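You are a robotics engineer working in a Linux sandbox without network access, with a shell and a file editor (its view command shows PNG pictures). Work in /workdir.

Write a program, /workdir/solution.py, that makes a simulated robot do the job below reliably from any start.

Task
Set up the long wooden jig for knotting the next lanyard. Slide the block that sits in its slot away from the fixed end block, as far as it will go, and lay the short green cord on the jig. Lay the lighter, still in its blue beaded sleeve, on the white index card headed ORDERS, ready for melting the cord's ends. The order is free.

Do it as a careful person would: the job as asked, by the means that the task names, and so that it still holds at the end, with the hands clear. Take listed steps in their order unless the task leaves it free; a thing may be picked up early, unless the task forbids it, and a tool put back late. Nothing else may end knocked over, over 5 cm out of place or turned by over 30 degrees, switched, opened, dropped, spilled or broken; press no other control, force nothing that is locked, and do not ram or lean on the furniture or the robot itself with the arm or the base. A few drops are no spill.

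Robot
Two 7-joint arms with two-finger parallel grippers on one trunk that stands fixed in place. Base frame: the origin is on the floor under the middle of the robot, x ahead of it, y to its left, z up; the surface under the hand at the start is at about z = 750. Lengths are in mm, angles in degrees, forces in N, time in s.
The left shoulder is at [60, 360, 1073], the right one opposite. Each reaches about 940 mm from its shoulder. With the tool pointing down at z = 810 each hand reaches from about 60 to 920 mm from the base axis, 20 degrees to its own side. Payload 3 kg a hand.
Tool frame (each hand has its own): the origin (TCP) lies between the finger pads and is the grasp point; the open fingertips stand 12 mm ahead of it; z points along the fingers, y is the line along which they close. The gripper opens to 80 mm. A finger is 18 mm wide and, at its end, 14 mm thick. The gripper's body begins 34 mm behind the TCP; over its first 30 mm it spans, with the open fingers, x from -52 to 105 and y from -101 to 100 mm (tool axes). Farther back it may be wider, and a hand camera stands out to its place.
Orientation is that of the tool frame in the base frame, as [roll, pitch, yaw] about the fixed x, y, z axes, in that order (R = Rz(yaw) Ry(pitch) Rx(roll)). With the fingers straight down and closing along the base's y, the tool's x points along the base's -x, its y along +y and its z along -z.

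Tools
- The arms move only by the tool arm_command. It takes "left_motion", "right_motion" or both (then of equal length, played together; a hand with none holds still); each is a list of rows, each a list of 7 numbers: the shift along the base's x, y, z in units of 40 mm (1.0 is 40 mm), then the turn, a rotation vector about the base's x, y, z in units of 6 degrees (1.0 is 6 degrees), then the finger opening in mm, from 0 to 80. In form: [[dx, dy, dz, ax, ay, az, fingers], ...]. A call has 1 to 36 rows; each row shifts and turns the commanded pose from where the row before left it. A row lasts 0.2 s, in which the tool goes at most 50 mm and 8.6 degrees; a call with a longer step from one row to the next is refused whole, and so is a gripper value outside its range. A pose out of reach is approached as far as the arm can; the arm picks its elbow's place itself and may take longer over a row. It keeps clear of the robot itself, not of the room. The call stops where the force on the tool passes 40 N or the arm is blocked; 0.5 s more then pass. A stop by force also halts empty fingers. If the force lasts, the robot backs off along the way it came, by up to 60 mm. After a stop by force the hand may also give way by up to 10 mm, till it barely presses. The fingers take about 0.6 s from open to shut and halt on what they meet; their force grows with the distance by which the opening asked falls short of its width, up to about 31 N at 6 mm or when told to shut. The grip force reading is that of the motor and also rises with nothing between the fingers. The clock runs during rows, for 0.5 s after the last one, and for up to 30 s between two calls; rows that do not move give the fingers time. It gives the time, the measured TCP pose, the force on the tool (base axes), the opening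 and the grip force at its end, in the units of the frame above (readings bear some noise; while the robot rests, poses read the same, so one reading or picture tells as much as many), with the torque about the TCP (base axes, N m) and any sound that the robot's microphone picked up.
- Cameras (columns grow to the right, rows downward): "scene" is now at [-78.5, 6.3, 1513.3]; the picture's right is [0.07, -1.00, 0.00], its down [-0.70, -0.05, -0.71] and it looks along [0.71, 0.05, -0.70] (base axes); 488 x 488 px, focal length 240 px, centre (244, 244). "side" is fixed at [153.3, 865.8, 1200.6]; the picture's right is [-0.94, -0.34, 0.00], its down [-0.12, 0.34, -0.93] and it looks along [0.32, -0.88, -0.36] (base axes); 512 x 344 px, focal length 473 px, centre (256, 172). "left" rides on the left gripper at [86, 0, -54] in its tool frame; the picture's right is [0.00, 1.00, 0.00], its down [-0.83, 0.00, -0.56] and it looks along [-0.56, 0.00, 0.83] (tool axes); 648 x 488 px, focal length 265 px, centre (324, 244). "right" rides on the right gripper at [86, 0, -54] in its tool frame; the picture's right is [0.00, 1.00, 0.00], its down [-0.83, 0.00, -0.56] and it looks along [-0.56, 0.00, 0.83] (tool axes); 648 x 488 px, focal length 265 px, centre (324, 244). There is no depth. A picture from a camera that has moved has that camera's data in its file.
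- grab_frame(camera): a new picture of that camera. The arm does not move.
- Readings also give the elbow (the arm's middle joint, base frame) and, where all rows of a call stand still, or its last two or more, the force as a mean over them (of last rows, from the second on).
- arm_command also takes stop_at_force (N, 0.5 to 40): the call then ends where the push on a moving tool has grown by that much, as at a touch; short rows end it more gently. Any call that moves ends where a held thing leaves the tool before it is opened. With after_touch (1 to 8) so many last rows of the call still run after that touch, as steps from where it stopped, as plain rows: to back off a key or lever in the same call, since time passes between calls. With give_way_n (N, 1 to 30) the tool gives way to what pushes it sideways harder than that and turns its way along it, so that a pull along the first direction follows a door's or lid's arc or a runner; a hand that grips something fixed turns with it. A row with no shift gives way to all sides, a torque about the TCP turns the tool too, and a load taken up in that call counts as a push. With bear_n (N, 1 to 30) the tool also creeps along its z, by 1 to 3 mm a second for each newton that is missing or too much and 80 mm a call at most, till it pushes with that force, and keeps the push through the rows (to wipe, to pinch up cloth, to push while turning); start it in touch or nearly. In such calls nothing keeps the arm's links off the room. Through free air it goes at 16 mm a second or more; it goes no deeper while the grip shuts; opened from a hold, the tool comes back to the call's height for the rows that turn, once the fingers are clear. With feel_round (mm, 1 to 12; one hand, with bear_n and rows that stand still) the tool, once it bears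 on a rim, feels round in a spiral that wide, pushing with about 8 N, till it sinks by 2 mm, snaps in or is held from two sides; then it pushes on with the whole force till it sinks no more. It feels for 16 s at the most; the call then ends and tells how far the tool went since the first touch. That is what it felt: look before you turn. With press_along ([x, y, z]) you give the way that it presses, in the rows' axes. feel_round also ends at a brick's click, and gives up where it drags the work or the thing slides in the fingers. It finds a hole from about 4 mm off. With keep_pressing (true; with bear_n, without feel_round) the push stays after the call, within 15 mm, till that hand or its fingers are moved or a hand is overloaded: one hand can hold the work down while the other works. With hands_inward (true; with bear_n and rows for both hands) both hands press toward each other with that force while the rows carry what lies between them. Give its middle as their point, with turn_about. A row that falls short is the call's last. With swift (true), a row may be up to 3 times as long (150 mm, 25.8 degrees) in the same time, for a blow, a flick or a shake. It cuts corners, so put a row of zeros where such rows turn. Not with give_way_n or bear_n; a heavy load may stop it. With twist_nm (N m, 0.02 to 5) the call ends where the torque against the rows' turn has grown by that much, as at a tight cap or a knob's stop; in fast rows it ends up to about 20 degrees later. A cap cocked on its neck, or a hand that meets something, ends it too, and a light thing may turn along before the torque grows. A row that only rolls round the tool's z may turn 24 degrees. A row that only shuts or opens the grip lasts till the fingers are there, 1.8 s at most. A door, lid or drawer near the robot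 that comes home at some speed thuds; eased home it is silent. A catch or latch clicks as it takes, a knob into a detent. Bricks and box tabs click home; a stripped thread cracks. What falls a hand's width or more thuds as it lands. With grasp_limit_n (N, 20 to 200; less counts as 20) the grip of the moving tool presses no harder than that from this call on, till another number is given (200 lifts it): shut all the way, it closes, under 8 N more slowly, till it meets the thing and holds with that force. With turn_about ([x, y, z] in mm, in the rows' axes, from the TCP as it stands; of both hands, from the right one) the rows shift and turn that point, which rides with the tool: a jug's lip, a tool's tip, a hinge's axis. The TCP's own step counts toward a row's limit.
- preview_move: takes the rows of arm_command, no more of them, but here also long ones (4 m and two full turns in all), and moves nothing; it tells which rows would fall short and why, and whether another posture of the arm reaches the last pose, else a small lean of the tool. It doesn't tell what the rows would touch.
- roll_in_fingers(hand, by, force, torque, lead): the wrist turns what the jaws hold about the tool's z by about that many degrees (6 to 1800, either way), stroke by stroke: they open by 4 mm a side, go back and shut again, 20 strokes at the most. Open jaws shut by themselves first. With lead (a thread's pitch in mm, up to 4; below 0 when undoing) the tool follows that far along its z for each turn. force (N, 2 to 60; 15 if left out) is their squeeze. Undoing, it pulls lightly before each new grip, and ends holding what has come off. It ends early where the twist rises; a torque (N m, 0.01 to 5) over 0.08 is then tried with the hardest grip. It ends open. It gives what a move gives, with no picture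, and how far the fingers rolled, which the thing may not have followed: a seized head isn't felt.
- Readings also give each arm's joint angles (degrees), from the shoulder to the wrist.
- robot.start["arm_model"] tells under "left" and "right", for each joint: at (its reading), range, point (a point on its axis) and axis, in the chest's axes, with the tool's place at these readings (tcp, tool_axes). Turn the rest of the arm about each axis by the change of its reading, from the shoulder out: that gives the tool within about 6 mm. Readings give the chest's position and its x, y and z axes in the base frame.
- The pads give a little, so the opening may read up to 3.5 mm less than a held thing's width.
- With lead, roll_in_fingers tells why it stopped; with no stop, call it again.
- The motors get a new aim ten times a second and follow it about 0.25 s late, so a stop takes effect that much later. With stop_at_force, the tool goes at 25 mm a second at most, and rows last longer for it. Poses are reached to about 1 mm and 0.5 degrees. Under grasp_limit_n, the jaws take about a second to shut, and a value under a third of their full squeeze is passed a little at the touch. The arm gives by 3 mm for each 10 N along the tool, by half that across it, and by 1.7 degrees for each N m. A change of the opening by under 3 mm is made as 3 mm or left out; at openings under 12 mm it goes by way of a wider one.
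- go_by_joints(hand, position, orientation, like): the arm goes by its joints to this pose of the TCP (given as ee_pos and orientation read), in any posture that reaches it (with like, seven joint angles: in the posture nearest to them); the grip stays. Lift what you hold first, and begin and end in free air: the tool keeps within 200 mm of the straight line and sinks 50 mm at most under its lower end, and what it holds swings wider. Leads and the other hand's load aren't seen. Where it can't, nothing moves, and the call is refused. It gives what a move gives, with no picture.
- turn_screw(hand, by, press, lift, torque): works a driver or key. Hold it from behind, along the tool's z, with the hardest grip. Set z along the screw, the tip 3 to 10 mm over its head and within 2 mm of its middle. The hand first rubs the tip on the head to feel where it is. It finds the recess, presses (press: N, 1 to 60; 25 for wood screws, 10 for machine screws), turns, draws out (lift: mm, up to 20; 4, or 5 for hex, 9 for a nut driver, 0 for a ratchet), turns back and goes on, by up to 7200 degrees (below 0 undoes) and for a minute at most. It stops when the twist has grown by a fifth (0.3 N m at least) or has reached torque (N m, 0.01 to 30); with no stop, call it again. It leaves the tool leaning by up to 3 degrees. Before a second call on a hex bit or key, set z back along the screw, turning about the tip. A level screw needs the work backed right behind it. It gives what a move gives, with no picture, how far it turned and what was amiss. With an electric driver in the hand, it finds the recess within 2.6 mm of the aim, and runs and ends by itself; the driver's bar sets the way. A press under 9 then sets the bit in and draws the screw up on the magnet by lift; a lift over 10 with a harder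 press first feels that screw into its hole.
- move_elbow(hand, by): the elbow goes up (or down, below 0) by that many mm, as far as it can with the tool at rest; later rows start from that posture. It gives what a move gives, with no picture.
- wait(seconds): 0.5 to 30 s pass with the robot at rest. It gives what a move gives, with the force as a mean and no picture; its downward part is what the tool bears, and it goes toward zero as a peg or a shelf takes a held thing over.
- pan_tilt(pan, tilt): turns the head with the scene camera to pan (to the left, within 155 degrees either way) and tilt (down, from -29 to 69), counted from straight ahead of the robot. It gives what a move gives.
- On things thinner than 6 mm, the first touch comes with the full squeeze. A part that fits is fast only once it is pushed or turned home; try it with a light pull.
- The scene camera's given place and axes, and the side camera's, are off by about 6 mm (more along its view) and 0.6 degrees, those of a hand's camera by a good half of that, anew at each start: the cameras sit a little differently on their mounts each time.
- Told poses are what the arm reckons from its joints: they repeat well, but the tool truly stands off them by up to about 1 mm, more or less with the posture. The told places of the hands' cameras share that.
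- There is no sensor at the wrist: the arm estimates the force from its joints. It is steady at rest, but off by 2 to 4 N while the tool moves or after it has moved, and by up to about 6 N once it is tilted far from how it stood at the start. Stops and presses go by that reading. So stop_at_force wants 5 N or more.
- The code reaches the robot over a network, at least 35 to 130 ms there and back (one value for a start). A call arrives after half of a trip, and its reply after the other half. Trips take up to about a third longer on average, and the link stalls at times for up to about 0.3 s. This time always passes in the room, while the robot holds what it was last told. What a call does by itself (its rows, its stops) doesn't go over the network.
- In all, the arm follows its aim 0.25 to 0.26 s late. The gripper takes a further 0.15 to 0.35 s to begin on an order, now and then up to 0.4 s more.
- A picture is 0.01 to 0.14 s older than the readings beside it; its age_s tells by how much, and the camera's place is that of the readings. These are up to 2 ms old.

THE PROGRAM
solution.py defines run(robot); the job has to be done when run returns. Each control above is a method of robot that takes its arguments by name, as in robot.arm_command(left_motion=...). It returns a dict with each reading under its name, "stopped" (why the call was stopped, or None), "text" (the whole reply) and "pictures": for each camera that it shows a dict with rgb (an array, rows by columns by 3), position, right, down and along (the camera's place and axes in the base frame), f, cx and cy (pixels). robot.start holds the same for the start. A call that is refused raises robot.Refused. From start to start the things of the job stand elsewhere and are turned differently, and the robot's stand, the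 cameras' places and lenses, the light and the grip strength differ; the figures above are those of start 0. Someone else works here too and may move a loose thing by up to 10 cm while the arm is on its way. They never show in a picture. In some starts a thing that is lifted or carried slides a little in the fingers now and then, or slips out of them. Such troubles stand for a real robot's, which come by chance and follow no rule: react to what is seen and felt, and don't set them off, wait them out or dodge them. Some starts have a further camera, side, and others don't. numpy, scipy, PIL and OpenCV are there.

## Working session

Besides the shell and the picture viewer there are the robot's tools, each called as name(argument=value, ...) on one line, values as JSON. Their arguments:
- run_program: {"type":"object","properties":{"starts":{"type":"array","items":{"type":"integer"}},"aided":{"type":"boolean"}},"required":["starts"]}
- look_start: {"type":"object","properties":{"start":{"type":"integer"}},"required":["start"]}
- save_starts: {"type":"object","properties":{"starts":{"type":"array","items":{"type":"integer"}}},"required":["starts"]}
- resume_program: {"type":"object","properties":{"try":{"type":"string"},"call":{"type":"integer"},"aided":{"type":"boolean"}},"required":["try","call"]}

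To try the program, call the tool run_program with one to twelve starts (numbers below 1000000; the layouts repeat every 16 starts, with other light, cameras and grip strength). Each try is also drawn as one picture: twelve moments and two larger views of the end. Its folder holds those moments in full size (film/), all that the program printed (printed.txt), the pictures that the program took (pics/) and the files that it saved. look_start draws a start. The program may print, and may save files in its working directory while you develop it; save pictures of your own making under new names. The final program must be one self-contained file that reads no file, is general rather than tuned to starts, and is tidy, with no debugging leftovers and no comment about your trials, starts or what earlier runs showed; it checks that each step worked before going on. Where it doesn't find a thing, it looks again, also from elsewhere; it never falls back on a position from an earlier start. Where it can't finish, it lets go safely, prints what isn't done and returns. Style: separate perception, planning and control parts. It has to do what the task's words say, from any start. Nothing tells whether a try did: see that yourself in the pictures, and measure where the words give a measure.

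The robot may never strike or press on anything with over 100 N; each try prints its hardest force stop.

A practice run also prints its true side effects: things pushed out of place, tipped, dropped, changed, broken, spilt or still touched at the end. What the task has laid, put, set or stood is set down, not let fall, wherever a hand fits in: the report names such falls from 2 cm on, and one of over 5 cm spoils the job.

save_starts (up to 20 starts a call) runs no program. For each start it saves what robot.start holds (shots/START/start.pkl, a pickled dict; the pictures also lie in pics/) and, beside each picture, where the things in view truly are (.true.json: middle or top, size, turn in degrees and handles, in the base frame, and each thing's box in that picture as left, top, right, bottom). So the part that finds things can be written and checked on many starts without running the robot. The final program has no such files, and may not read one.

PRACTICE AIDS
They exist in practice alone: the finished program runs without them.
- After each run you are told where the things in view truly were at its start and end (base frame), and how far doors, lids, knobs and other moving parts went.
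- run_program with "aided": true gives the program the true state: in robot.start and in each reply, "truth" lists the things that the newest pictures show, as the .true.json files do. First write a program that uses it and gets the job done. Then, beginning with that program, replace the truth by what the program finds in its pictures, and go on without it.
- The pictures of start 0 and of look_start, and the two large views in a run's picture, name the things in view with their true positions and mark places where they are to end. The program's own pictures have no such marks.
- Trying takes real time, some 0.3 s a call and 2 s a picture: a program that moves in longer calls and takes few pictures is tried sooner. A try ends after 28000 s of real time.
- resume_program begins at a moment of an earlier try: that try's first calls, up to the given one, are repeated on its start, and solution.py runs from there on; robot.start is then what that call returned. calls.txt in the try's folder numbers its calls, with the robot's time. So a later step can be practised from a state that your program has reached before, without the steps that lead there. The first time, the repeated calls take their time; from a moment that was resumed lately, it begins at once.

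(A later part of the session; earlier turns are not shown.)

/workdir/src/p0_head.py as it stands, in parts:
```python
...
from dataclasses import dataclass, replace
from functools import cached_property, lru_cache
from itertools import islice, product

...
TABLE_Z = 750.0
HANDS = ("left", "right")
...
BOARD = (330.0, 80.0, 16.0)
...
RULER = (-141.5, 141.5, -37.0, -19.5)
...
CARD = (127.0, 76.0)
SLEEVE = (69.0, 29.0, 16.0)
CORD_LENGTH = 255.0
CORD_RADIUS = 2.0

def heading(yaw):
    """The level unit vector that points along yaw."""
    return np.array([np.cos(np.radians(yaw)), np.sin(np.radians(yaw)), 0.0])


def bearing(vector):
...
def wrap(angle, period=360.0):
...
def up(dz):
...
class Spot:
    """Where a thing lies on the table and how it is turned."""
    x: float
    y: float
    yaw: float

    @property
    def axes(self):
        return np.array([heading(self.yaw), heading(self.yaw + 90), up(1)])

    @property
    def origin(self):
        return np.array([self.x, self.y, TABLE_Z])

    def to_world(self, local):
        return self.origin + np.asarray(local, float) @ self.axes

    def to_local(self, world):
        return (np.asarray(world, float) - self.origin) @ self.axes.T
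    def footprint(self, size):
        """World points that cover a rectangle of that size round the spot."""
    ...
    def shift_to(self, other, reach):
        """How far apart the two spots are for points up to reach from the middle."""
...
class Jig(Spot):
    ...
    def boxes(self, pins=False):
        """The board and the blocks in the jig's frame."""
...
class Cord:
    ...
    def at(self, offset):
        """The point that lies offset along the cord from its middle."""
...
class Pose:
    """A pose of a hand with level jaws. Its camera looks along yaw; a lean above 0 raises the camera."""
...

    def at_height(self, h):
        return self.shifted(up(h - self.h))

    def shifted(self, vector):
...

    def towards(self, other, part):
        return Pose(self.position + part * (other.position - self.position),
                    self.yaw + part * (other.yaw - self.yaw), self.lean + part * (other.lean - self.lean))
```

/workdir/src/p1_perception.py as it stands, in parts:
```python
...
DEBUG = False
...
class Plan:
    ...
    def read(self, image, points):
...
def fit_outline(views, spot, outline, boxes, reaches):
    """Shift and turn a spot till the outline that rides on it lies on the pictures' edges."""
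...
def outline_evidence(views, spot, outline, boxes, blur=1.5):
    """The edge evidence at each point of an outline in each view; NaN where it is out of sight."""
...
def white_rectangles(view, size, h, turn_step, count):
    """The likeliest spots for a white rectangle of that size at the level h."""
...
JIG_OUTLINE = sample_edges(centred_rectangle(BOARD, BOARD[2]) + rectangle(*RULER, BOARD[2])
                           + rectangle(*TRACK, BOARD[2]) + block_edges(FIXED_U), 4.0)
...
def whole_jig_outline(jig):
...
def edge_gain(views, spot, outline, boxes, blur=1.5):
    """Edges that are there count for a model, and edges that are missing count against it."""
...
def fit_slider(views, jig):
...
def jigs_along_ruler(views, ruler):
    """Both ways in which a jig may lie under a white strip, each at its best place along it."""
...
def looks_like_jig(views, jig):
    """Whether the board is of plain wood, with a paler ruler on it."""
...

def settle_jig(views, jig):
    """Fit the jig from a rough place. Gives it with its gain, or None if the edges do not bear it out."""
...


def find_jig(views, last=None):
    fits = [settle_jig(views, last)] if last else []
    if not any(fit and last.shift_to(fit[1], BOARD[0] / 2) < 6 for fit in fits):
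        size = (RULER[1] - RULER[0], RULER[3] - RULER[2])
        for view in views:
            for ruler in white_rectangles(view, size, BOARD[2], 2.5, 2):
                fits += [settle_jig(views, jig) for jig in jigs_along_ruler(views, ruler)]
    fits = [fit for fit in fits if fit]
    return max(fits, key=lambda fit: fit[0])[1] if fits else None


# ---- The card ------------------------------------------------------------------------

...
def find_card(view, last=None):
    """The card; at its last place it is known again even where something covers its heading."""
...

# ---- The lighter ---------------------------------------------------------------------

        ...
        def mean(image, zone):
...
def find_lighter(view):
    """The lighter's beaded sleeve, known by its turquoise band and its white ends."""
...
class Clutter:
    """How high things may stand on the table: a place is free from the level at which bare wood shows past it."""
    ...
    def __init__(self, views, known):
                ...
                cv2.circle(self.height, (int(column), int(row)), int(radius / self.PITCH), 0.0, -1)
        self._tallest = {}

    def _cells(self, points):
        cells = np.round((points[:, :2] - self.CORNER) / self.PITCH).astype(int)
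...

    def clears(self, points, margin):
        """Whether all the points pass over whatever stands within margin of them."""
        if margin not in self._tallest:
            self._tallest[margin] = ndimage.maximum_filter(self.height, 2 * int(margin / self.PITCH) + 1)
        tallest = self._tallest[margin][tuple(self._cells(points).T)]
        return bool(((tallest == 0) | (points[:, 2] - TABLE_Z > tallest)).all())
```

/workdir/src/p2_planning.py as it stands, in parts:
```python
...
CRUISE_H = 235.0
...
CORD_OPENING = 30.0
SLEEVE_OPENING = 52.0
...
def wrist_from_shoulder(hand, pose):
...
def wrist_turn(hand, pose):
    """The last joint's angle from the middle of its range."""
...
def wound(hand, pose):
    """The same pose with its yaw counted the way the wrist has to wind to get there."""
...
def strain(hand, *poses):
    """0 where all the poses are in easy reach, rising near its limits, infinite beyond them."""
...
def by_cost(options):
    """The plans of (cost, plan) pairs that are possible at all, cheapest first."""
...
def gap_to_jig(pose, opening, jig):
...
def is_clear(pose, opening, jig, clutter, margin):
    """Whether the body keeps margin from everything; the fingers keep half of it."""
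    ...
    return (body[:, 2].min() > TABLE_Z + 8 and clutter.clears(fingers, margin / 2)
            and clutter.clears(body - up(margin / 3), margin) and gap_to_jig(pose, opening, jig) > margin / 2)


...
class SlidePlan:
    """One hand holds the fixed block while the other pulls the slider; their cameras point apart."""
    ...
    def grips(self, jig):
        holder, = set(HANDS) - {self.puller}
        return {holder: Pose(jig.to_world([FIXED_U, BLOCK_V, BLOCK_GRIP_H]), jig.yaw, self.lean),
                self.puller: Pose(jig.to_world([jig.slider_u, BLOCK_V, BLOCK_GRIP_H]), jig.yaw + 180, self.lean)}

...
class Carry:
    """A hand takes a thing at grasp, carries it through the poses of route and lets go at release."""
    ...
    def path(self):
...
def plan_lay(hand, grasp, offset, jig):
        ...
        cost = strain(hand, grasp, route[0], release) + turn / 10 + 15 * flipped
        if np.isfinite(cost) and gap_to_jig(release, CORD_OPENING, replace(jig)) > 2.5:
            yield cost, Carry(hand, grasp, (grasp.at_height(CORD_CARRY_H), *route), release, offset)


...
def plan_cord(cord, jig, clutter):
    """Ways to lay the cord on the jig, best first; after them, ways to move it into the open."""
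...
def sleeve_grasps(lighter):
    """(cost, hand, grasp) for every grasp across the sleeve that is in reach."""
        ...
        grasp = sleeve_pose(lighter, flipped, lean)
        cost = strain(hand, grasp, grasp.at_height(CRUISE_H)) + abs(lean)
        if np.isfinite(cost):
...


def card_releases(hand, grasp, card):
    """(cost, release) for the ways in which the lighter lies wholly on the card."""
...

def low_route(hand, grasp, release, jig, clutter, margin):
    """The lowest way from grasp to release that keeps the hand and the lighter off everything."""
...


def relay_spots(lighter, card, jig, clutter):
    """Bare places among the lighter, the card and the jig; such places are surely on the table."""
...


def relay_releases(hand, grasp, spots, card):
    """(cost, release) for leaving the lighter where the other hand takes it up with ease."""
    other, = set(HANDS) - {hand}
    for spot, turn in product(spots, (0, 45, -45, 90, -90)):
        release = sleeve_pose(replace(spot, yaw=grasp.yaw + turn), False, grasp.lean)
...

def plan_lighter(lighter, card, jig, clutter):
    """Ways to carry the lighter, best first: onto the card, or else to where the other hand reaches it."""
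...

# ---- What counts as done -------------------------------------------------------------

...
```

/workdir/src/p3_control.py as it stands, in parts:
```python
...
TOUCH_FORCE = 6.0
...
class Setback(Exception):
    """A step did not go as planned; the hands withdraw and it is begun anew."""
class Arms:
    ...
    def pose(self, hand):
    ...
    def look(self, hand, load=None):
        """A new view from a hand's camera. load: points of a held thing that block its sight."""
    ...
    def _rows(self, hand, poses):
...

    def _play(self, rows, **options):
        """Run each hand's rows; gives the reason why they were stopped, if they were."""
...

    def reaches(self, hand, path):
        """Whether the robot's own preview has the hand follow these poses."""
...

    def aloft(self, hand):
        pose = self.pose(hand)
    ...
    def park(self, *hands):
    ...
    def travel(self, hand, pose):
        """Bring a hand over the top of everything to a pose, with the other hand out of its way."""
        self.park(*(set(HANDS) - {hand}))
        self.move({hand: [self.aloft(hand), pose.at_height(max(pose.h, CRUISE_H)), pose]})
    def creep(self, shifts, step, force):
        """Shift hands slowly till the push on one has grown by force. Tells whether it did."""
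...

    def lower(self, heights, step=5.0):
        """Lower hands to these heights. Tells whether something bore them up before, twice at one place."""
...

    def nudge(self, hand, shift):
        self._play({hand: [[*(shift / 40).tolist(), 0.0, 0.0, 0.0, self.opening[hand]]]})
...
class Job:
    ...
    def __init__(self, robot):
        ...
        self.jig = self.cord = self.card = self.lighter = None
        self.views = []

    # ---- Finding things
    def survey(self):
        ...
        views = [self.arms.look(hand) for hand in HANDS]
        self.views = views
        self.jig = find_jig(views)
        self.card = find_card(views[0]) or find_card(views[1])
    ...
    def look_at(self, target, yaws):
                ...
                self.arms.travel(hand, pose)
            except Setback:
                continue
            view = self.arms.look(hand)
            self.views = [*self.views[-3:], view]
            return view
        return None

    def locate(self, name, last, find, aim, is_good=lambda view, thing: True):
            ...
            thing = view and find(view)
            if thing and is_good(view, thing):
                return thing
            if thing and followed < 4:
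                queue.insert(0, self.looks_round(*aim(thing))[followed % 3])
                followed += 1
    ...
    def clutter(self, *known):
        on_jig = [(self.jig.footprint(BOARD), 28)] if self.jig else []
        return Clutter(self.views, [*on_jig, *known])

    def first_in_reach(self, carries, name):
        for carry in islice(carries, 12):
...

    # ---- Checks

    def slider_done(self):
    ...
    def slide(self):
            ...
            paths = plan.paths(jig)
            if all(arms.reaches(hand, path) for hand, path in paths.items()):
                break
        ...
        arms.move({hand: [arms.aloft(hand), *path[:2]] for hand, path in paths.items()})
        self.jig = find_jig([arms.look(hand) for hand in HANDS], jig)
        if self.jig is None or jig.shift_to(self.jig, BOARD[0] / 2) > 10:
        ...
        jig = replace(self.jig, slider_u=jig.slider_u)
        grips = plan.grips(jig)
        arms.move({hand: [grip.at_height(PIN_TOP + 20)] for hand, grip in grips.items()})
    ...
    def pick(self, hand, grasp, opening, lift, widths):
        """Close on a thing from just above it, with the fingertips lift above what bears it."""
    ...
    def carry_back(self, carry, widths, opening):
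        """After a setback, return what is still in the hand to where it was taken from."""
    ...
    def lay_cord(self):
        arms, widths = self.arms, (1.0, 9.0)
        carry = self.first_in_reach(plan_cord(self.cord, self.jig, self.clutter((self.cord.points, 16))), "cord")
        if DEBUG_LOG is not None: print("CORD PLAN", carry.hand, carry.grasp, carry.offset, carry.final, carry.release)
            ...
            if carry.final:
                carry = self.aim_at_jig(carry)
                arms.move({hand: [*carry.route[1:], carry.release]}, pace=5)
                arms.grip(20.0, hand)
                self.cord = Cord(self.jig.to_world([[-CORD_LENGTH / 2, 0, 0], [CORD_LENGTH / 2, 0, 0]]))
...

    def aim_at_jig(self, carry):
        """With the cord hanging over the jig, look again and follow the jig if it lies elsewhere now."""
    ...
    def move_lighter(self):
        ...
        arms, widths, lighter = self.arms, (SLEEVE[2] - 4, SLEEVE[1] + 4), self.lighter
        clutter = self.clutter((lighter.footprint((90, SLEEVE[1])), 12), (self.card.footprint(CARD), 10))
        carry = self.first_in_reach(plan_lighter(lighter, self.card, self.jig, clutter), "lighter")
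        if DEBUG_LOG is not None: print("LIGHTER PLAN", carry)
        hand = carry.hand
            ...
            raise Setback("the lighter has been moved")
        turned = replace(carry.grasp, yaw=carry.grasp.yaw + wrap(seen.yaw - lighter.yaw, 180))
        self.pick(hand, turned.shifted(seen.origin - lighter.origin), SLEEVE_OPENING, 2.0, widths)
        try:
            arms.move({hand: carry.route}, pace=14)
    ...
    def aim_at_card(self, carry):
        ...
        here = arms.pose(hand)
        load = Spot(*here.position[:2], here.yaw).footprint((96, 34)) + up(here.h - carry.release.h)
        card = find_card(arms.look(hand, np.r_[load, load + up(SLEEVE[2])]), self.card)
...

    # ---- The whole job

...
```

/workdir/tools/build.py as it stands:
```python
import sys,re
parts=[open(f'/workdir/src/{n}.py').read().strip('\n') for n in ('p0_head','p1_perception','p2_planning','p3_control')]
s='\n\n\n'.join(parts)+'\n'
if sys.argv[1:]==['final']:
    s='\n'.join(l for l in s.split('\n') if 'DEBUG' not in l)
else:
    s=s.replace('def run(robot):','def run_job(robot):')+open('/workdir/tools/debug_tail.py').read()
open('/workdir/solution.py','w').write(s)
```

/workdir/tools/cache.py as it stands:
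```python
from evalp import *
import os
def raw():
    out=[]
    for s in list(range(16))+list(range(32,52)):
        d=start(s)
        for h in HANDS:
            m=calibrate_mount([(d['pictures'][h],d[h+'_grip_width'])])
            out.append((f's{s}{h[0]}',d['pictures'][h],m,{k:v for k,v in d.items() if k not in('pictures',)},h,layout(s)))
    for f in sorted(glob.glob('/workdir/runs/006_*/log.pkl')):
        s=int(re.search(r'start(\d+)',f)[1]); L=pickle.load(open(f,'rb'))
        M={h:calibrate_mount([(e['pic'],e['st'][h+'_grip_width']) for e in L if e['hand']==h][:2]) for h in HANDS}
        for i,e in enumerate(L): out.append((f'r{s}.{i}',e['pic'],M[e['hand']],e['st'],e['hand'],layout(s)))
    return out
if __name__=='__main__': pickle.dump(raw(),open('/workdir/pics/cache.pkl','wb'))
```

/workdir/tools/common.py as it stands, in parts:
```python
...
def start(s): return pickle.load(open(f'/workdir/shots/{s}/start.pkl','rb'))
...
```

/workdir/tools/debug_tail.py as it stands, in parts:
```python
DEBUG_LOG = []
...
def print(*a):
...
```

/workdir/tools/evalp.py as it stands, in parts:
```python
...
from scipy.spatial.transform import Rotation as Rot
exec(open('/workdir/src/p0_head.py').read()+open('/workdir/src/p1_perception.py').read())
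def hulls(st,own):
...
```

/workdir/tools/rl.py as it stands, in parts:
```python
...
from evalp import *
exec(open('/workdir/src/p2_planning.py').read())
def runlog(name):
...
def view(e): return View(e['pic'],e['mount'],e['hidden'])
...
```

```bash
cd /workdir/tools; cat > t3.py <<'E'
from rl import *
for name,top,idx in (('008_start16',5,(8,16,24,32,40,9,10)),('008_start19',5,(8,))):
  L=runlog(name); jig=find_jig([view(L[top])]); print(jig)
  for i in idx:
    v=[view(L[i])]; out=[]
    for du,dv in ((0,0),(4,-3),(15,0),(-30,0),(0,15),(0,-40),(60,0)):
        j=Jig(*jig.to_world([du,dv,0])[:2],jig.yaw,jig.slider_u); o=whole_jig_outline(j)
        j=fit_outline(v,j,o,j.boxes(),(8,4,2)); e=outline_evidence(v,j,o,j.boxes()); seen=~np.isnan(e); ac=np.abs(o[1][:,0])<.5
        out.append(f'{jig.to_local(j.origin)[:2].round(0)} e{e[seen].mean():.2f} a{np.nanmean(e[:,ac]):.2f}'+(f' n{seen[:,ac].sum()} {seen.mean():.2f} {wrap(j.yaw-jig.yaw):.1f}' if du==dv==0 else ''))
    print(i,' | '.join(out))
E
python3 t3.py; grep -n 'CORD PLAN' -A16 ../runs/008_start19/trace.txt | cut -c1-150 | sed 's/stopped in row.*/STOP/; s/{.stop_at_force.: /sf/' | head -14
```

```text
Jig(x=np.float64(461.21247360074074), y=np.float64(-77.04897105021146), yaw=np.float64(224.3104679621455), slider_u=113.5)
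8 [0. 2.] e0.90 a0.74 n45 0.52 -0.1 | [-0.  2.] e0.90 a0.74 | [26.  2.] e0.82 a0.32 | [-35.   2.] e0.77 a0.34 | [-1. 12.] e0.40 a0.38 | [  2. -40.] e0.28 a0.12 | [61.  2.] e0.70 a0.22
16 [0. 2.] e0.90 a0.67 n46 0.52 -0.2 | [0. 2.] e0.90 a0.67 | [6. 2.] e0.87 a0.52 | [-30.   2.] e0.78 a0.33 | [-0. 11.] e0.42 a0.34 | [  4. -40.] e0.27 a0.07 | [61.  2.] e0.70 a0.15
24 [-0.  2.] e0.91 a0.75 n45 0.52 -0.3 | [-0.  2.] e0.91 a0.75 | [10.  2.] e0.85 a0.33 | [-34.   2.] e0.77 a0.35 | [-0. 16.] e0.40 a0.43 | [ -4. -40.] e0.28 a0.07 | [60.  2.] e0.65 a0.06
32 [-0.  2.] e0.87 a0.61 n67 0.54 -0.2 | [-0.  1.] e0.87 a0.62 | [8. 2.] e0.82 a0.37 | [-31.   2.] e0.74 a0.32 | [-2. 12.] e0.37 a0.30 | [ -1. -40.] e0.26 a0.08 | [65.  2.] e0.71 a0.19
40 [-0.  2.] e0.87 a0.60 n66 0.54 -0.0 | [-0.  1.] e0.87 a0.60 | [13.  2.] e0.82 a0.31 | [-31.   2.] e0.78 a0.41 | [-3. 13.] e0.40 a0.36 | [ -0. -40.] e0.25 a0.13 | [61.  2.] e0.72 a0.17
9 [1. 2.] e0.87 a0.62 n122 0.74 0.0 | [1. 2.] e0.87 a0.62 | [18.  2.] e0.79 a0.35 | [-27.   2.] e0.81 a0.37 | [1. 9.] e0.66 a0.53 | [ -1. -40.] e0.24 a0.07 | [60.  2.] e0.70 a0.31
10 [-1.  3.] e0.84 a0.62 n183 0.87 0.1 | [1. 3.] e0.82 a0.55 | [13.  3.] e0.75 a0.36 | [-31.   3.] e0.78 a0.42 | [-1.  8.] e0.63 a0.47 | [ -1. -40.] e0.23 a0.13 | [61.  3.] e0.70 a0.38
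Jig(x=np.float64(397.7566456120594), y=np.float64(135.2706477883115), yaw=np.float64(86.45483897699219), slider_u=111.0)
8 [ 1. -1.] e0.92 a0.77 n55 0.52 0.0 | [ 1. -1.] e0.93 a0.83 | [14. -1.] e0.79 a0.15 | [-30.  -1.] e0.74 a0.35 | [ 1. 14.] e0.45 a0.52 | [ -1. -39.] e0.26 a0.23 | [54. -1.] e0.81 a0.34
15:CORD PLAN left Pose(position=array([623. , 100.6, 763. ]), yaw=-84.65688445342622, lean=0) 0 True Pose(position=array([404.2, 142.1, 781. ]), yaw=2
16-54.3 left[24] [623.8, 100.7, 880.4] [-179.9, 0.0, 95.4] F[0.3, -0.3, 1.4] w79.8  
17-56.1 left[3] [624.1, 100.5, 829.9] [-179.8, 0.0, 95.4] F[1.6, -0.7, 0.8] w30.1  
18-59.1 left[12] [624.5, 100.9, 772.6] [-179.8, 0.0, 95.4] F[2.1, 0.4, 2.1] w30.1 sf6.0} 
19-61.1 left[9] [624.3, 100.3, 762.8] [-179.8, 0.0, 95.4] F[1.8, -0.2, 1.8] w30.1 sf6.0} STOP
20-61.9 left[1] [624.3, 100.3, 763.9] [-179.8, 0.0, 95.4] F[1.5, 0.0, 1.7] w30.1  
21-63.5 left[3] [624.3, 100.3, 763.8] [-179.8, 0.0, 95.4] F[1.5, 0.0, 1.8] w3.1  
22-71.3 left[37] [423.3, 141.3, 879.9] [179.9, -0.2, 84.0] F[0.5, -0.5, -0.2] w3.1  
23-72.1 left[37] [423.3, 141.3, 879.9] [179.9, -0.2, 84.0] F[0.6, -0.4, -0.1] w3.1  
24-77.8 left[25] [404.9, 139.2, 780.9] [179.7, 0.2, 84.0] F[-0.3, -0.4, 2.4] w3.1  
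25-79.4 left[3] [404.9, 139.3, 780.9] [179.7, 0.2, 84.0] F[-0.3, -0.4, 2.5] w19.9  
26-81.8 left[9] [405.2, 139.6, 985.6] [179.7, 0.3, 84.0] F[-1.3, -0.4, 1.2] w19.9  
27-83.8 left[3] [405.4, 139.5, 985.4] [179.8, 0.2, 84.0] F[-1.2, -0.4, 1.2] w80.1  
28-88.6 left[21] [436.9, 129.3, 984.8] [-179.9, -21.9, 176.6] F[-0.6, 2.3, 0.5] w80.1  
```

```bash
cd /workdir; python3 - <<'E'
def sub(p,*pairs):
    s=open(p).read()
    for a,b in zip(pairs[::2],pairs[1::2]):
        if isinstance(a,tuple):
            i=s.index(a[0]); j=s.index(a[1],i); s=s[:i]+b+s[j:]
        else:
            assert a in s,a
            s=s.replace(a,b)
    open(p,'w').write(s)
sub('src/p1_perception.py',
('def settle_jig','def find_jig'),'''def refit_jig(views, jig):
    """The jig fitted anew from about where it lies; None if the edges do not bear it out there."""
    outline = whole_jig_outline(jig)
    jig = fit_outline(views, jig, outline, jig.boxes(), (8, 4, 2))
    evidence = outline_evidence(views, jig, outline, jig.boxes())
    seen = ~np.isnan(evidence)
    across = np.abs(outline[1][:, 0]) < 0.5
    if seen.any(0).mean() < 0.3 or seen[:, across].sum() < 15:
        return None
    if DEBUG: print('   jig ev', evidence[seen].mean().round(2), np.nanmean(evidence[:, across]).round(2), seen.any(0).mean().round(2))
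    return jig if evidence[seen].mean() > 0.62 and np.nanmean(evidence[:, across]) > 0.45 else None


def settle_jig(views, jig):
    """The jig with its slider, fitted from a rough place; None if there is no jig."""
    jig = refit_jig(views, fit_slider(views, fit_outline(views, jig, JIG_OUTLINE, jig.boxes()[:2], (6, 3))))
    return jig if jig and looks_like_jig(views, jig) else None


''',
('def find_jig','# ---- The card'),'''def find_jig(views, last=None):
    fits = [settle_jig(views, last)] if last else []
    if not any(fit and last.shift_to(fit, BOARD[0] / 2) < 6 for fit in fits):
        size = (RULER[1] - RULER[0], RULER[3] - RULER[2])
        for view in views:
            for ruler in white_rectangles(view, size, BOARD[2], 2.5, 2):
                fits += [settle_jig(views, jig) for jig in jigs_along_ruler(views, ruler)]
    return max(filter(None, fits), key=lambda jig: edge_gain(views, jig, whole_jig_outline(jig), jig.boxes()),
               default=None)


''',
('        self._tallest = {}','    def _cells'),'''        self.bulk = np.maximum(np.minimum(self.height, 25), ndimage.grey_opening(self.height, 7))
        self._widened = {}

''',
('    def clears(self','tallest)).all())'),'''    def clears(self, points, margin, bulk_only=False):
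        """Whether all the points pass over whatever stands within margin of them.

        Seen from above, narrow things seem higher than they are; bulk_only takes them to be low.
        """
        if (margin, bulk_only) not in self._widened:
            size = 2 * int(margin / self.PITCH) + 1
            self._widened[margin, bulk_only] = ndimage.maximum_filter(self.bulk if bulk_only else self.height, size)
        tallest = self._widened[margin, bulk_only][tuple(self._cells(points).T)]
        return bool(((tallest == 0) | (points[:, 2] - TABLE_Z > ''')
sub('src/p2_planning.py',
"clutter.clears(body - up(margin / 3), margin) and","clutter.clears(body - up(margin / 3), margin, bulk_only=True)\n            and",
"gap_to_jig(release, CORD_OPENING, replace(jig))","gap_to_jig(release, CORD_OPENING, jig)",
('def low_route','def relay_spots'),'''def low_route(hand, grasp, release, lift, jig, clutter, margin):
    """A way from grasp to release, lift above them, that keeps the hand and the lighter off everything."""
    first, last = (wound(hand, pose).shifted(up(lift)) for pose in (grasp, release))
    for detour in ((), (first.shifted(-120 * heading(bearing(first.position))),)):
        route = (first, *detour, last)
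        poses = [a.towards(b, part) for a, b in zip(route, route[1:]) for part in np.linspace(0, 1, 16)]
        loads = (Spot(*pose.position[:2], pose.yaw).footprint(LIGHTER) + up(lift - 4) for pose in poses)
        if (all(clutter.clears(load, margin / 3) for load in loads) and np.isfinite(strain(hand, *poses))
                and all(is_clear(pose, SLEEVE[1], jig, clutter, margin) for pose in poses)):
            return route
    return None


''',
('def plan_lighter','# ---- What counts'),'''def lighter_ways(lighter, card, spots, fits):
    """(hand, grasp, release, whether on the card), best first. fits: whether the hand has room in a pose."""
    grasps = [option for option in sorted(sleeve_grasps(lighter), key=lambda option: option[0]) if fits(option[2])]
    direct = [(cost + more, (hand, grasp, release, True)) for cost, hand, grasp in grasps
              for more, release in card_releases(hand, grasp, card)]
    relayed = [(cost + more + 80, (hand, grasp, release, False)) for cost, hand, grasp in grasps[:3]
               for more, release in relay_releases(hand, grasp, spots, card)]
    for hand, grasp, release, final in by_cost(direct + relayed):
        taken_up = [replace(release, yaw=release.yaw + turn, lean=0) for turn in (0, 180)]
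        if fits(release) and (final or all(map(fits, taken_up))):
            yield hand, grasp, release, final


def plan_lighter(lighter, card, jig, clutter):
    """Ways to carry the lighter, low and roomy ones first: onto the card, or else within the other hand's reach."""
    spots = list(relay_spots(lighter, card, jig, clutter))
    for margin, lifts in ((20, (32, 44)), (12, (32, 44, 70)), (6, (44, 70, 120, 210))):
        fits = partial(is_clear, opening=SLEEVE_OPENING, jig=jig, clutter=clutter, margin=margin)
        ways = list(islice(lighter_ways(lighter, card, spots, fits), 16))
        for lift, (hand, grasp, release, final) in product(lifts, ways):
            route = low_route(hand, grasp, release, lift, jig, clutter, margin)
            if route:
                yield Carry(hand, grasp, route, release, final=final)


''')
sub('src/p0_head.py',"lru_cache\n","lru_cache, partial\n","CORD_LENGTH = ","LIGHTER = (92.0, 30.0)  # room for the sleeve with the lighter's head at either end\nCORD_LENGTH = ")
sub('src/p3_control.py',
('    def reaches(self','    def aloft'),'''    def reaches(self, paths):
        """Whether the robot's own preview has the hands follow these poses (as many for each)."""
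        steps = self._steps(paths, 330.0, lambda part: part)
        reply = self.robot.preview_move(**{f"{hand}_motion": self._rows(hand, poses) for hand, poses in steps.items()})
        if DEBUG_LOG is not None and "fall short" in reply["text"]: print("PREVIEW", len(list(steps.values())[0]), reply["text"][:400])
        return "fall short" not in reply["text"]

    # ---- Moves

    def move(self, paths, pace=30.0, settle=1, **options):
        """Glide through each hand's poses (as many for each) at about pace mm a row, and check the arrival."""
        for _ in range(3):
            steps = self._steps(paths, pace, lambda part: part * part * (3 - 2 * part))
            stopped = self._play({hand: self._rows(hand, poses + poses[-1:] * settle) for hand, poses in steps.items()},
                                 **options)
            if stopped:
                raise Setback(f"a move was stopped: {stopped}")
            paths = {hand: path[-1:] for hand, path in paths.items()}
            miss = max(self.pose(hand).way_to(wound(hand, path[-1])) for hand, path in paths.items())
            if miss < 5:
                return
            if miss > 40:
                break
        raise Setback("a hand fell short of its aim")

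''',
'''    def _play(self''','''    def _steps(self, paths, pace, ease):
        """Each hand's path from where it is, cut into steps that the hands make together."""
        paths = {hand: [self.pose(hand), *(wound(hand, pose) for pose in path)] for hand, path in paths.items()}
        steps = {hand: [] for hand in paths}
        for legs in zip(*(zip(path, path[1:]) for path in paths.values())):
            parts = np.linspace(0, 1, int(max(a.way_to(b) for a, b in legs) / pace) + 2)[1:]
            for hand, (a, b) in zip(paths, legs):
                steps[hand] += [a.towards(b, ease(part)) for part in parts]
        return steps

    def _play(self''',
('    def lower(self','    def nudge'),'''    def lower(self, heights, step=5.0, ground=-np.inf):
        """Lower hands to these heights. Tells whether they were borne up: below ground, or twice at one level."""
        borne_at = np.inf
        for _ in range(5):
            if not self.creep({hand: up(h - self.pose(hand).h) for hand, h in heights.items()}, step, TOUCH_FORCE):
                return False
            level = np.mean([self.pose(hand).h for hand in heights])
            if level < ground or borne_at - level < 1.5:
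                break
            borne_at = level
        return True

    def touch_down(self, hand, h, lift):
        """Lower a hand till it is borne, which should be at the height h, and lift it a little.

        Gives how much higher it was borne.
        """
        if not self.lower({hand: h + 10}):
            self.lower({hand: h - 7}, step=2.0, ground=h + 3.5)
        borne_at = self.pose(hand).h
        self.nudge(hand, up(lift))
        return borne_at - h

''',
"        self.views = []\n","        self.overviews, self.views = [], []\n",
"        self.views = views\n","        self.overviews = views\n",
"[*self.views[-3:], view]","[*self.views[-4:], view]",
"Clutter(self.views,","Clutter(self.overviews + self.views,",
'''            if thing and is_good(view, thing):
                return thing
            if thing and followed < 4:
''','''            if thing and (is_good(view, thing) or followed == 4):
                return thing
            if thing:
''',
('    def first_in_reach','    # ---- Checks'),'''    def choose(self, name, place, plan):
        """The first of plan's carries that the arm can follow; while there is none, more is seen of the place."""
        for yaw in (None, 50, -50):
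            if yaw is not None:
                self.look_at(place, [yaw])
            for carry in islice(plan(), 10):
                self.arms.park(other_hand(carry.hand))
                if self.arms.reaches({carry.hand: carry.path}):
                    return carry
        raise Setback(f"no way was found to carry the {name}")

''',
"if all(arms.reaches(hand, path) for hand, path in paths.items()):","if arms.reaches(paths):",
"self.park(*(set(HANDS) - {hand}))","self.park(other_hand(hand))",
('        self.jig = find_jig([arms.look(hand) for hand in HANDS], jig)','        grips = plan.grips'),'''        jig = self.jig = self.confirm_jig(*HANDS)
''',
'''    # ---- Checks
''','''    def confirm_jig(self, *hands):
        """The jig's exact place, from hands that are just above it."""
        jig = refit_jig([self.arms.look(hand) for hand in hands], self.jig)
        if jig is None or jig.shift_to(self.jig, BOARD[0] / 2) > 12:
            raise Setback("the jig is no longer where it was seen")
        return jig

    # ---- Checks
''',
'''self.first_in_reach(plan_cord(self.cord, self.jig, self.clutter((self.cord.points, 16))), "cord")''',
'''self.choose("cord", self.cord.at(0),
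                            lambda: plan_cord(self.cord, self.jig, self.clutter((self.cord.points, 16))))''',
'''                carry = self.aim_at_jig(carry)
                arms.move({hand: [*carry.route[1:], carry.release]}, pace=5)
''','''                planned, self.jig = self.jig, self.confirm_jig(hand)
                lay = [pose.carried(planned, self.jig) for pose in (*carry.route[1:], carry.release)]
                arms.move({hand: lay}, pace=5, stop_at_force=12)
''',
('    def aim_at_jig','    # ---- The lighter'),'',
'''        clutter = self.clutter((lighter.footprint((90, SLEEVE[1])), 12), (self.card.footprint(CARD), 10))
        carry = self.first_in_reach(plan_lighter(lighter, self.card, self.jig, clutter), "lighter")
''','''        known = (lighter.footprint(LIGHTER), 12), (self.card.footprint(CARD), 10)
        carry = self.choose("lighter", lighter.origin,
                            lambda: plan_lighter(lighter, self.card, self.jig, self.clutter(*known)))
''',
'''        turned = replace(carry.grasp, yaw=carry.grasp.yaw + wrap(seen.yaw - lighter.yaw, 180))
        self.pick(hand, turned.shifted(seen.origin - lighter.origin), SLEEVE_OPENING, 2.0, widths)
''','''        self.pick(hand, carry.grasp.carried(lighter, seen), SLEEVE_OPENING, 2.0, widths)
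''',
'''        except Setback:
            self.carry_back(carry, widths, SLEEVE_OPENING)
            raise
        self.lighter = Spot(*release.position[:2], release.yaw)
''','''        except Setback:
            self.carry_back(carry, widths, SLEEVE_OPENING)
            raise
        finally:
            self.lighter = arms.pose(hand).spot
''',
('        load = Spot(*here','    # ---- The whole job'),'''        load = here.spot.footprint(LIGHTER) + up(here.h - carry.release.h)
        card = find_card(arms.look(hand, np.r_[load, load + up(SLEEVE[2])]), self.card)
        if DEBUG_LOG is not None: print("CARD FROM ABOVE", card, self.card)
        if card is None or card.shift_to(self.card, CARD[0] / 2) > 25:
            return carry.release
        release = carry.release.carried(self.card, card)
        arms.move({hand: [release.at_height(here.h)]}, pace=14)
        return release

''')
sub('src/p2_planning.py',"holder, = set(HANDS) - {self.puller}\n        return {holder:","return {other_hand(self.puller):",
"    other, = set(HANDS) - {hand}\n","    other = other_hand(hand)\n","Spot(*pose.position[:2], pose.yaw).footprint(LIGHTER)","pose.spot.footprint(LIGHTER)")
sub('src/p0_head.py','def heading(yaw)','''def other_hand(hand):
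    return HANDS[1 - HANDS.index(hand)]


def heading(yaw)''','''    def towards(self''','''    def carried(self, before, after):
        """This pose, moved along with a thing that has shifted a little."""
        turn = wrap(after.yaw - before.yaw, 180)
        position = replace(after, yaw=before.yaw + turn).to_world(before.to_local(self.position))
        return Pose(position, self.yaw + turn, self.lean)

    def way_to(self, other):
        """The length of the move to another pose; a degree counts for as long as it takes."""
        return max(np.linalg.norm(other.position - self.position),
                   5.6 * np.hypot(other.yaw - self.yaw, other.lean - self.lean))

    def towards(self''','''    def at_height(self''','''    @property
    def spot(self):
        return Spot(*self.position[:2], self.yaw)

    def at_height(self''')
import inspect
open('tools/ed.py','w').write('''import os
os.chdir('/workdir')
def sub(p,*pairs):
    s=open(p).read()
    for a,b in zip(pairs[::2],pairs[1::2]):
        if isinstance(a,tuple):
            i=s.index(a[0]); j=s.index(a[1],i); s=s[:i]+b+s[j:]
        else:
            assert a in s,a
            s=s.replace(a,b)
    open(p,'w').write(s)
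P0,P1,P2,P3=['src/'+n+'.py' for n in ('p0_head','p1_perception','p2_planning','p3_control')]
''')
E
python3 tools/build.py; python3 -c "import solution"; cd tools; cat > t3.py <<'E'
from rl import *
for name,idx,ij,ic,il in (('008_start16',(0,1,46,47,49,50),45,49,50),('008_start16',(0,1,41,42,43),41,42,43),('008_start19',(0,1,9,10,11),9,10,11)):
    L=runlog(name)
    V=[view(L[i]) for i in idx]
    jig=find_jig([view(L[ij])]); card=find_card(view(L[ic])); lig=find_lighter(view(L[il]))
    c=Clutter(V,[(jig.footprint(BOARD),28),(lig.footprint(LIGHTER),12),(card.footprint(CARD),10)])
    t=time.time()
    print([ (p.hand,p.grasp.yaw,p.grasp.lean,round(p.route[0].h),len(p.route),p.release.position.round().tolist(),round(p.release.yaw)) for p in islice(plan_lighter(lig,card,jig,c),3)],time.time()-t)
E
python3 t3.py
```

```text
[('left', np.float64(224.0), 0, 46, 2, [640.0, 306.0, 764.0], 301), ('left', np.float64(44.0), 0, 46, 2, [640.0, 306.0, 764.0], 301), ('left', np.float64(224.0), 10, 47, 2, [640.0, 306.0, 765.0], 301)] 0.15118074417114258
[('right', np.float64(42.0), -10, 85, 3, [660.0, 20.0, 765.0], 42), ('right', np.float64(42.0), -10, 85, 3, [600.0, 120.0, 765.0], 42), ('right', np.float64(42.0), -10, 85, 3, [600.0, 140.0, 765.0], 42)] 0.38564109802246094
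[('right', np.float64(222.0), 18, 48, 3, [620.0, 160.0, 766.0], 222), ('right', np.float64(222.0), 18, 48, 3, [620.0, 180.0, 766.0], 222), ('right', np.float64(222.0), 18, 48, 3, [620.0, 140.0, 766.0], 222)] 0.2452392578125
```

```bash
cd /workdir/tools; python3 - <<'E'
from ed import *
sub(P1,('        self.bulk = ','    def _cells'),'''        # Narrow things seem higher from above than they can be.
        self.height = np.maximum(np.minimum(self.height, 25), ndimage.grey_opening(self.height, 7))
        self._widened = {}

''',('    def clears(self','        return bool(((tallest'),'''    def clears(self, points, margin):
        """Whether all the points pass over whatever stands within margin of them."""
        if margin not in self._widened:
            self._widened[margin] = ndimage.maximum_filter(self.height, 2 * int(margin / self.PITCH) + 1)
        tallest = self._widened[margin][tuple(self._cells(points).T)]
''')
sub(P2,", margin, bulk_only=True)\n            and",", margin) and","grasp.at_height(CRUISE_H)) + abs(lean)","grasp.at_height(CRUISE_H)) + max(lean, -3 * lean)")
E
python3 t3.py; python3 build.py
```

```text
[('left', np.float64(224.0), 0, 46, 2, [640.0, 306.0, 764.0], 301), ('left', np.float64(44.0), 0, 46, 2, [640.0, 306.0, 764.0], 301), ('left', np.float64(224.0), 10, 47, 2, [640.0, 306.0, 765.0], 301)] 0.14151239395141602
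[('right', np.float64(222.0), 10, 47, 2, [640.0, 160.0, 765.0], 222), ('right', np.float64(222.0), 10, 47, 2, [620.0, 160.0, 765.0], 222), ('right', np.float64(222.0), 10, 47, 2, [620.0, 180.0, 765.0], 222)] 0.17406511306762695
[('right', np.float64(222.0), 18, 48, 2, [640.0, 180.0, 766.0], 222), ('right', np.float64(222.0), 18, 48, 2, [640.0, 160.0, 766.0], 222), ('right', np.float64(222.0), 18, 48, 2, [640.0, 200.0, 766.0], 222)] 0.2153472900390625
```

run_program(starts=[23,25,29])

```text
start 23: the program ran to its end; ended at 339 s after 153 calls; force stops 0; side effects: none; picture: runs/009_start23/film.png
truly, at the start (base frame, mm): lighter middle [729.0, -147.0, 758.0], turned 130.0 degrees; index card middle [524.0, 294.0, 751.0], turned 6.0 degrees; sliding block middle [296.0, -72.0, 780.0], slid to 0.0 (shut 0.0, open 102.0); paracord offcut middle [532.0, -51.0, 752.0]; bracelet jig middle [305.0, -84.0, 780.0], turned 95.0 degrees; paracord middle [653.0, -215.0, 753.0]; shaker lid middle [706.0, 298.0, 831.0], turned -70.0 degrees; salt dial middle [707.0, 298.0, 830.0], turned to 0.0 degrees (shut 0.0, open 90.0); shaker lid middle [677.0, 335.0, 831.0], turned -52.0 degrees; pepper dial middle [676.0, 336.0, 830.0], turned to 90.0 degrees (shut 0.0, open 90.0); beaded sleeve middle [725.0, -151.0, 758.0], turned 130.0 degrees; paracord middle [630.0, 253.0, 753.0]; salt shaker middle [706.0, 298.0, 791.0], turned -70.0 degrees; pepper shaker middle [677.0, 335.0, 791.0], turned -52.0 degrees; candle lid middle [800.0, -300.0, 791.0], turned -90.0 degrees; left sunglasses arm middle [746.0, 126.0, 773.0], turned to -0.0 degrees (shut 0.0, open 82.0)
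truly, at the end (base frame, mm): lighter middle [518.0, 294.0, 761.0], turned -84.0 degrees; index card middle [524.0, 294.0, 751.0], turned 6.0 degrees; sliding block middle [296.0, -72.0, 780.0], slid to 0.0 (shut 0.0, open 102.0); paracord offcut middle [527.0, 120.0, 752.0]; bracelet jig middle [305.0, -84.0, 780.0], turned 95.0 degrees; beaded sleeve middle [524.0, 294.0, 761.0], turned -84.0 degrees; shaker lid middle [677.0, 335.0, 831.0], turned -52.0 degrees; pepper dial middle [676.0, 336.0, 830.0], turned to 90.0 degrees (shut 0.0, open 90.0); pepper shaker middle [677.0, 335.0, 791.0], turned -52.0 degrees; black plunger middle [624.0, -572.0, 756.0], slid to -0.0 (shut 0.0, open 4.0); paracord offcut middle [566.0, 626.0, 752.0]; shaker lid middle [706.0, 298.0, 831.0], turned -70.0 degrees; salt dial middle [707.0, 298.0, 830.0], turned to 0.0 degrees (shut 0.0, open 90.0); cord lock middle [635.0, -569.0, 756.0], turned -75.0 degrees; paracord middle [630.0, 253.0, 753.0]; salt shaker middle [706.0, 298.0, 791.0], turned -70.0 degrees
truly, parts that move: sliding block slides from 0 (shut) to 102 (open) mm: 0 at the start, 0 to 0 on the way, 0 at the end; salt dial turns from 0 (shut) to 90 (open) degrees: 0 at the start, 0 to 0 on the way, 0 at the end; pepper dial turns from 0 (shut) to 90 (open) degrees: 90 at the start, 90 to 90 on the way, 90 at the end; left sunglasses arm turns from 0 (shut) to 82 (open) degrees: -0 at the start, -0 to -0 on the way, -0 at the end; right sunglasses arm turns from 0 (shut) to 90 (open) degrees: 0 at the start, 0 to 0 on the way, 0 at the end; spark wheel turns from 0 (shut) to 360 (open) degrees: 0 at the start, 0 to 0 on the way, -0 at the end; gas lever slides from 0 (shut) to 3 (open) mm: -0 at the start, -0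 to -0 on the way, -0 at the end; black plunger slides from 0 (shut) to 4 (open) mm: -0 at the start, -0 to -0 on the way, -0 at the end
Setback: the jig's blocks are out of reach
Setback: the jig's blocks are out of reach
Setback: the jig's blocks are out of reach
Setback: the jig's blocks are out of reach
Setback: the jig's blocks are out of reach
Setback: the jig's blocks are out of reach
Not done: the block is not slid to the end of its slot; the green cord is not laid on the jig

start 25: the program ran to its end; ended at 217 s after 92 calls; force stops 0; side effects: none; picture: runs/009_start25/film.png
truly, at the start (base frame, mm): lighter middle [829.0, -47.0, 758.0], turned 130.0 degrees; index card middle [627.0, 362.0, 751.0], turned 6.0 degrees; sliding block middle [505.0, 6.0, 780.0], slid to 0.0 (shut 0.0, open 102.0); paracord offcut middle [632.0, 49.0, 752.0]; bracelet jig middle [500.0, 20.0, 780.0], turned -101.0 degrees; paracord middle [753.0, -115.0, 753.0]; beaded sleeve middle [825.0, -51.0, 758.0], turned 130.0 degrees; paracord middle [730.0, 353.0, 753.0]; candle lid middle [900.0, -200.0, 791.0], turned -90.0 degrees; shaker lid middle [776.0, 436.0, 831.0], turned -52.0 degrees; pepper dial middle [776.0, 436.0, 830.0], turned to 90.0 degrees (shut 0.0, open 90.0); shaker lid middle [806.0, 398.0, 831.0], turned -70.0 degrees; salt dial middle [807.0, 398.0, 830.0], turned to 0.0 degrees (shut 0.0, open 90.0); candle tin middle [900.0, -200.0, 771.0], turned -90.0 degrees; pepper shaker middle [776.0, 436.0, 791.0], turned -52.0 degrees; salt shaker middle [806.0, 398.0, 791.0], turned -70.0 degrees
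truly, at the end (base frame, mm): lighter middle [633.0, 363.0, 761.0], turned 95.0 degrees; index card middle [627.0, 362.0, 751.0], turned 6.0 degrees; sliding block middle [483.0, -98.0, 780.0], slid to 101.5 (shut 0.0, open 102.0); paracord offcut middle [484.0, 12.0, 768.0]; bracelet jig middle [498.0, 15.0, 780.0], turned -102.0 degrees; beaded sleeve middle [627.0, 362.0, 761.0], turned 95.0 degrees; black plunger middle [724.0, -471.0, 756.0], slid to -0.0 (shut 0.0, open 4.0); shaker lid middle [776.0, 436.0, 831.0], turned -52.0 degrees; pepper dial middle [776.0, 436.0, 830.0], turned to 90.0 degrees (shut 0.0, open 90.0); paracord middle [730.0, 353.0, 753.0]; cord lock middle [735.0, -469.0, 756.0], turned -75.0 degrees; pepper shaker middle [776.0, 436.0, 791.0], turned -52.0 degrees; shaker lid middle [806.0, 398.0, 831.0], turned -70.0 degrees; salt dial middle [807.0, 398.0, 830.0], turned to 0.0 degrees (shut 0.0, open 90.0); salt shaker middle [806.0, 398.0, 791.0], turned -70.0 degrees
truly, parts that move: sliding block slides from 0 (shut) to 102 (open) mm: 0 at the start, 0 to 101.5 on the way, 101.5 at the end; pepper dial turns from 0 (shut) to 90 (open) degrees: 90 at the start, 90 to 90 on the way, 90 at the end; salt dial turns from 0 (shut) to 90 (open) degrees: 0 at the start, 0 to 0 on the way, 0 at the end; left sunglasses arm turns from 0 (shut) to 82 (open) degrees: -0 at the start, -0 to -0 on the way, -0 at the end; right sunglasses arm turns from 0 (shut) to 90 (open) degrees: 0 at the start, 0 to 0 on the way, 0 at the end; gas lever slides from 0 (shut) to 3 (open) mm: -0 at the start, -0 to -0 on the way, -0 at the end; spark wheel turns from 0 (shut) to 360 (open) degrees: 0 at the start, 0 to 0 on the way, 0 at the end; black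 plunger slides from 0 (shut) to 4 (open) mm: -0 at the start, -0 to -0 on the way, -0 at the end
Done.

start 29: the program ran to its end; ended at 178 s after 77 calls; force stops 0; side effects: none; picture: runs/009_start29/film.png
truly, at the start (base frame, mm): index card middle [573.0, 240.0, 751.0], turned 136.0 degrees; sliding block middle [381.0, -74.0, 780.0], slid to 0.0 (shut 0.0, open 102.0); paracord offcut middle [582.0, -1.0, 752.0]; bracelet jig middle [394.0, -81.0, 780.0], turned 120.0 degrees; paracord middle [703.0, -165.0, 753.0]; shaker lid middle [727.0, 385.0, 831.0], turned -52.0 degrees; pepper dial middle [726.0, 386.0, 830.0], turned to 90.0 degrees (shut 0.0, open 90.0); paracord middle [680.0, 303.0, 753.0]; beaded sleeve middle [775.0, -101.0, 758.0], turned 130.0 degrees; shaker lid middle [756.0, 348.0, 831.0], turned -70.0 degrees; salt dial middle [757.0, 348.0, 830.0], turned to 0.0 degrees (shut 0.0, open 90.0); candle lid middle [850.0, -250.0, 791.0], turned -90.0 degrees; pepper shaker middle [727.0, 385.0, 791.0], turned -52.0 degrees; salt shaker middle [756.0, 348.0, 791.0], turned -70.0 degrees; candle tin middle [850.0, -250.0, 771.0], turned -90.0 degrees; bottle cap middle [933.0, -17.0, 950.0], turned -110.0 degrees
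truly, at the end (base frame, mm): lighter middle [577.0, 235.0, 761.0], turned 46.0 degrees; index card middle [573.0, 240.0, 751.0], turned 136.0 degrees; sliding block middle [363.0, -53.0, 780.0], slid to 101.6 (shut 0.0, open 102.0); paracord offcut middle [431.0, -134.0, 768.0]; bracelet jig middle [425.0, -149.0, 780.0], turned 119.0 degrees; beaded sleeve middle [573.0, 239.0, 761.0], turned 46.0 degrees; shaker lid middle [727.0, 385.0, 831.0], turned -52.0 degrees; black plunger middle [674.0, -522.0, 756.0], slid to -0.0 (shut 0.0, open 4.0); cord lock middle [685.0, -519.0, 756.0], turned -75.0 degrees; paracord middle [680.0, 303.0, 753.0]; pepper shaker middle [727.0, 385.0, 791.0], turned -52.0 degrees; shaker lid middle [756.0, 348.0, 831.0], turned -70.0 degrees; salt dial middle [757.0, 348.0, 830.0], turned to 0.0 degrees (shut 0.0, open 90.0); paracord offcut middle [616.0, 676.0, 752.0]; salt shaker middle [756.0, 348.0, 791.0], turned -70.0 degrees; paracord middle [703.0, -165.0, 753.0]
truly, parts that move: sliding block slides from 0 (shut) to 102 (open) mm: 0 at the start, 0 to 101.6 on the way, 101.6 at the end; pepper dial turns from 0 (shut) to 90 (open) degrees: 90 at the start, 90 to 90 on the way, 90 at the end; salt dial turns from 0 (shut) to 90 (open) degrees: 0 at the start, 0 to 0 on the way, 0 at the end; left sunglasses arm turns from 0 (shut) to 82 (open) degrees: -0 at the start, -0 to -0 on the way, -0 at the end; right sunglasses arm turns from 0 (shut) to 90 (open) degrees: 0 at the start, 0 to 0 on the way, 0 at the end; spark wheel turns from 0 (shut) to 360 (open) degrees: 0 at the start, 0 to 0 on the way, 0 at the end; black plunger slides from 0 (shut) to 4 (open) mm: -0 at the start, -0 to -0 on the way, -0 at the end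; gas lever slides from 0 (shut) to 3 (open) mm: -0 at the start, -0 to -0 on the way, -0 at the end
Setback: the jig is no longer where it was seen
Done.
```

```bash
cd /workdir; head -14 runs/009_start23/trace.txt | cut -c1-330; cd tools; cat > t3.py <<'E'
from rl import *
jig=Jig(305,-84,95,12.7)
for puller,lean in product(HANDS,(-12,-6,0)):
    p=SlidePlan(puller,lean)
    for h,path in p.paths(jig).items():
        o=[]
        for q in path:
            x,y,z=wrist_from_shoulder(h,q); o.append((round(np.hypot(np.hypot(x,y)-88,z)),round(wrist_turn(h,q))))
        print(puller,lean,h,o)
E
python3 t3.py | head -6; python3 -c "
import pickle,json; d=pickle.load(open('/workdir/shots/7/start.pkl','rb')); m=d['arm_model']['right']; print(json.dumps(m)[:1500])"
```

```text
2.3 left[7] [517.9, 260.7, 985.0] [-179.8, -12.0, 180.0] F[0.1, -0.1, 0.1] w80.0 right[7] [518.4, -129.6, 985.0] [-179.7, -12.0, 179.8] F[1.3, 0.7, -0.5] w80.0  
7.7 left[9] [420.0, 419.4, 985.1] [179.8, -0.1, -179.8] F[0.5, 0.1, 0.0] w80.0  
9.3 right[5] [518.9, -130.5, 985.1] [179.8, -22.1, -179.7] F[2.0, 0.4, 0.2] w80.0  
13.2 right[10] [341.3, -79.6, 985.0] [179.8, -22.0, -174.5] F[1.5, 1.3, 1.2] w80.0  
Setback: the jig's blocks are out of reach
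15.2 right[4] [343.1, -79.5, 984.9] [179.8, -22.0, -174.5] F[1.0, 1.1, 0.5] w80.0  
Setback: the jig's blocks are out of reach
16.9 right[4] [342.0, -79.3, 985.2] [-179.7, -22.0, -174.7] F[1.3, 0.5, 1.4] w80.0  
Setback: the jig's blocks are out of reach
18.5 right[4] [342.9, -79.2, 985.3] [-179.7, -22.0, -174.7] F[1.3, -0.8, 0.9] w80.0  
Setback: the jig's blocks are out of reach
20.1 right[4] [342.4, -79.6, 985.1] [179.8, -22.0, -174.5] F[1.0, 0.8, -0.2] w80.0  
Setback: the jig's blocks are out of reach
21.7 right[4] [342.3, -79.7, 985.0] [179.8, -22.0, -174.4] F[0.9, 0.8, -0.2] w80.0  
left -12 right [(207, 45), (183, 30), (200, 30), (200, 30)]
left -12 left [(324, 15), (366, 19), (375, 19), (285, 12)]
left -6 right [(209, 41), (189, 26), (204, 26), (204, 26)]
left -6 left [(343, 16), (385, 20), (393, 20), (301, 14)]
left 0 right [(212, 36), (196, 22), (211, 22), (211, 22)]
left 0 left [(361, 18), (405, 21), (412, 21), (319, 15)]
{"at": [4.02, 4.31, 2.57, 109.55, -0.21, 66.14, 6.63], "range": [[-164.0, 164.0], [-99.0, 99.0], [-164.0, 164.0], [6.0, 174.0], [-164.0, 164.0], [-33.0, 179.0], [-209.0, 119.0]], "point": [[60.0, -360.0, 0.0], [60.0, -360.0, 0.0], [83.7, -358.3, 315.1], [165.4, -348.9, 308.9], [547.4, -304.5, 229.1], [547.4, -304.5, 229.1], [634.8, -294.3, 122.1]], "axis": [[0.0, 0.0, 1.0], [-0.0702, 0.9975, 0.0], [0.0749, 0.0053, 0.9972], [-0.1147, 0.9934, 0.0034], [0.9084, 0.1062, -0.4044], [-0.1161, 0.9932, 0.0], [0.0001, 0.0, -1.0]], "slides": [false, false, false, false, false, false, false], "tcp": [634.8, -294.3, 22.1], "tool_axes": [[-1.0, -0.0007, -0.0001], [-0.0007, 1.0, 0.0], [0.0001, 0.0, -1.0]]}
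```

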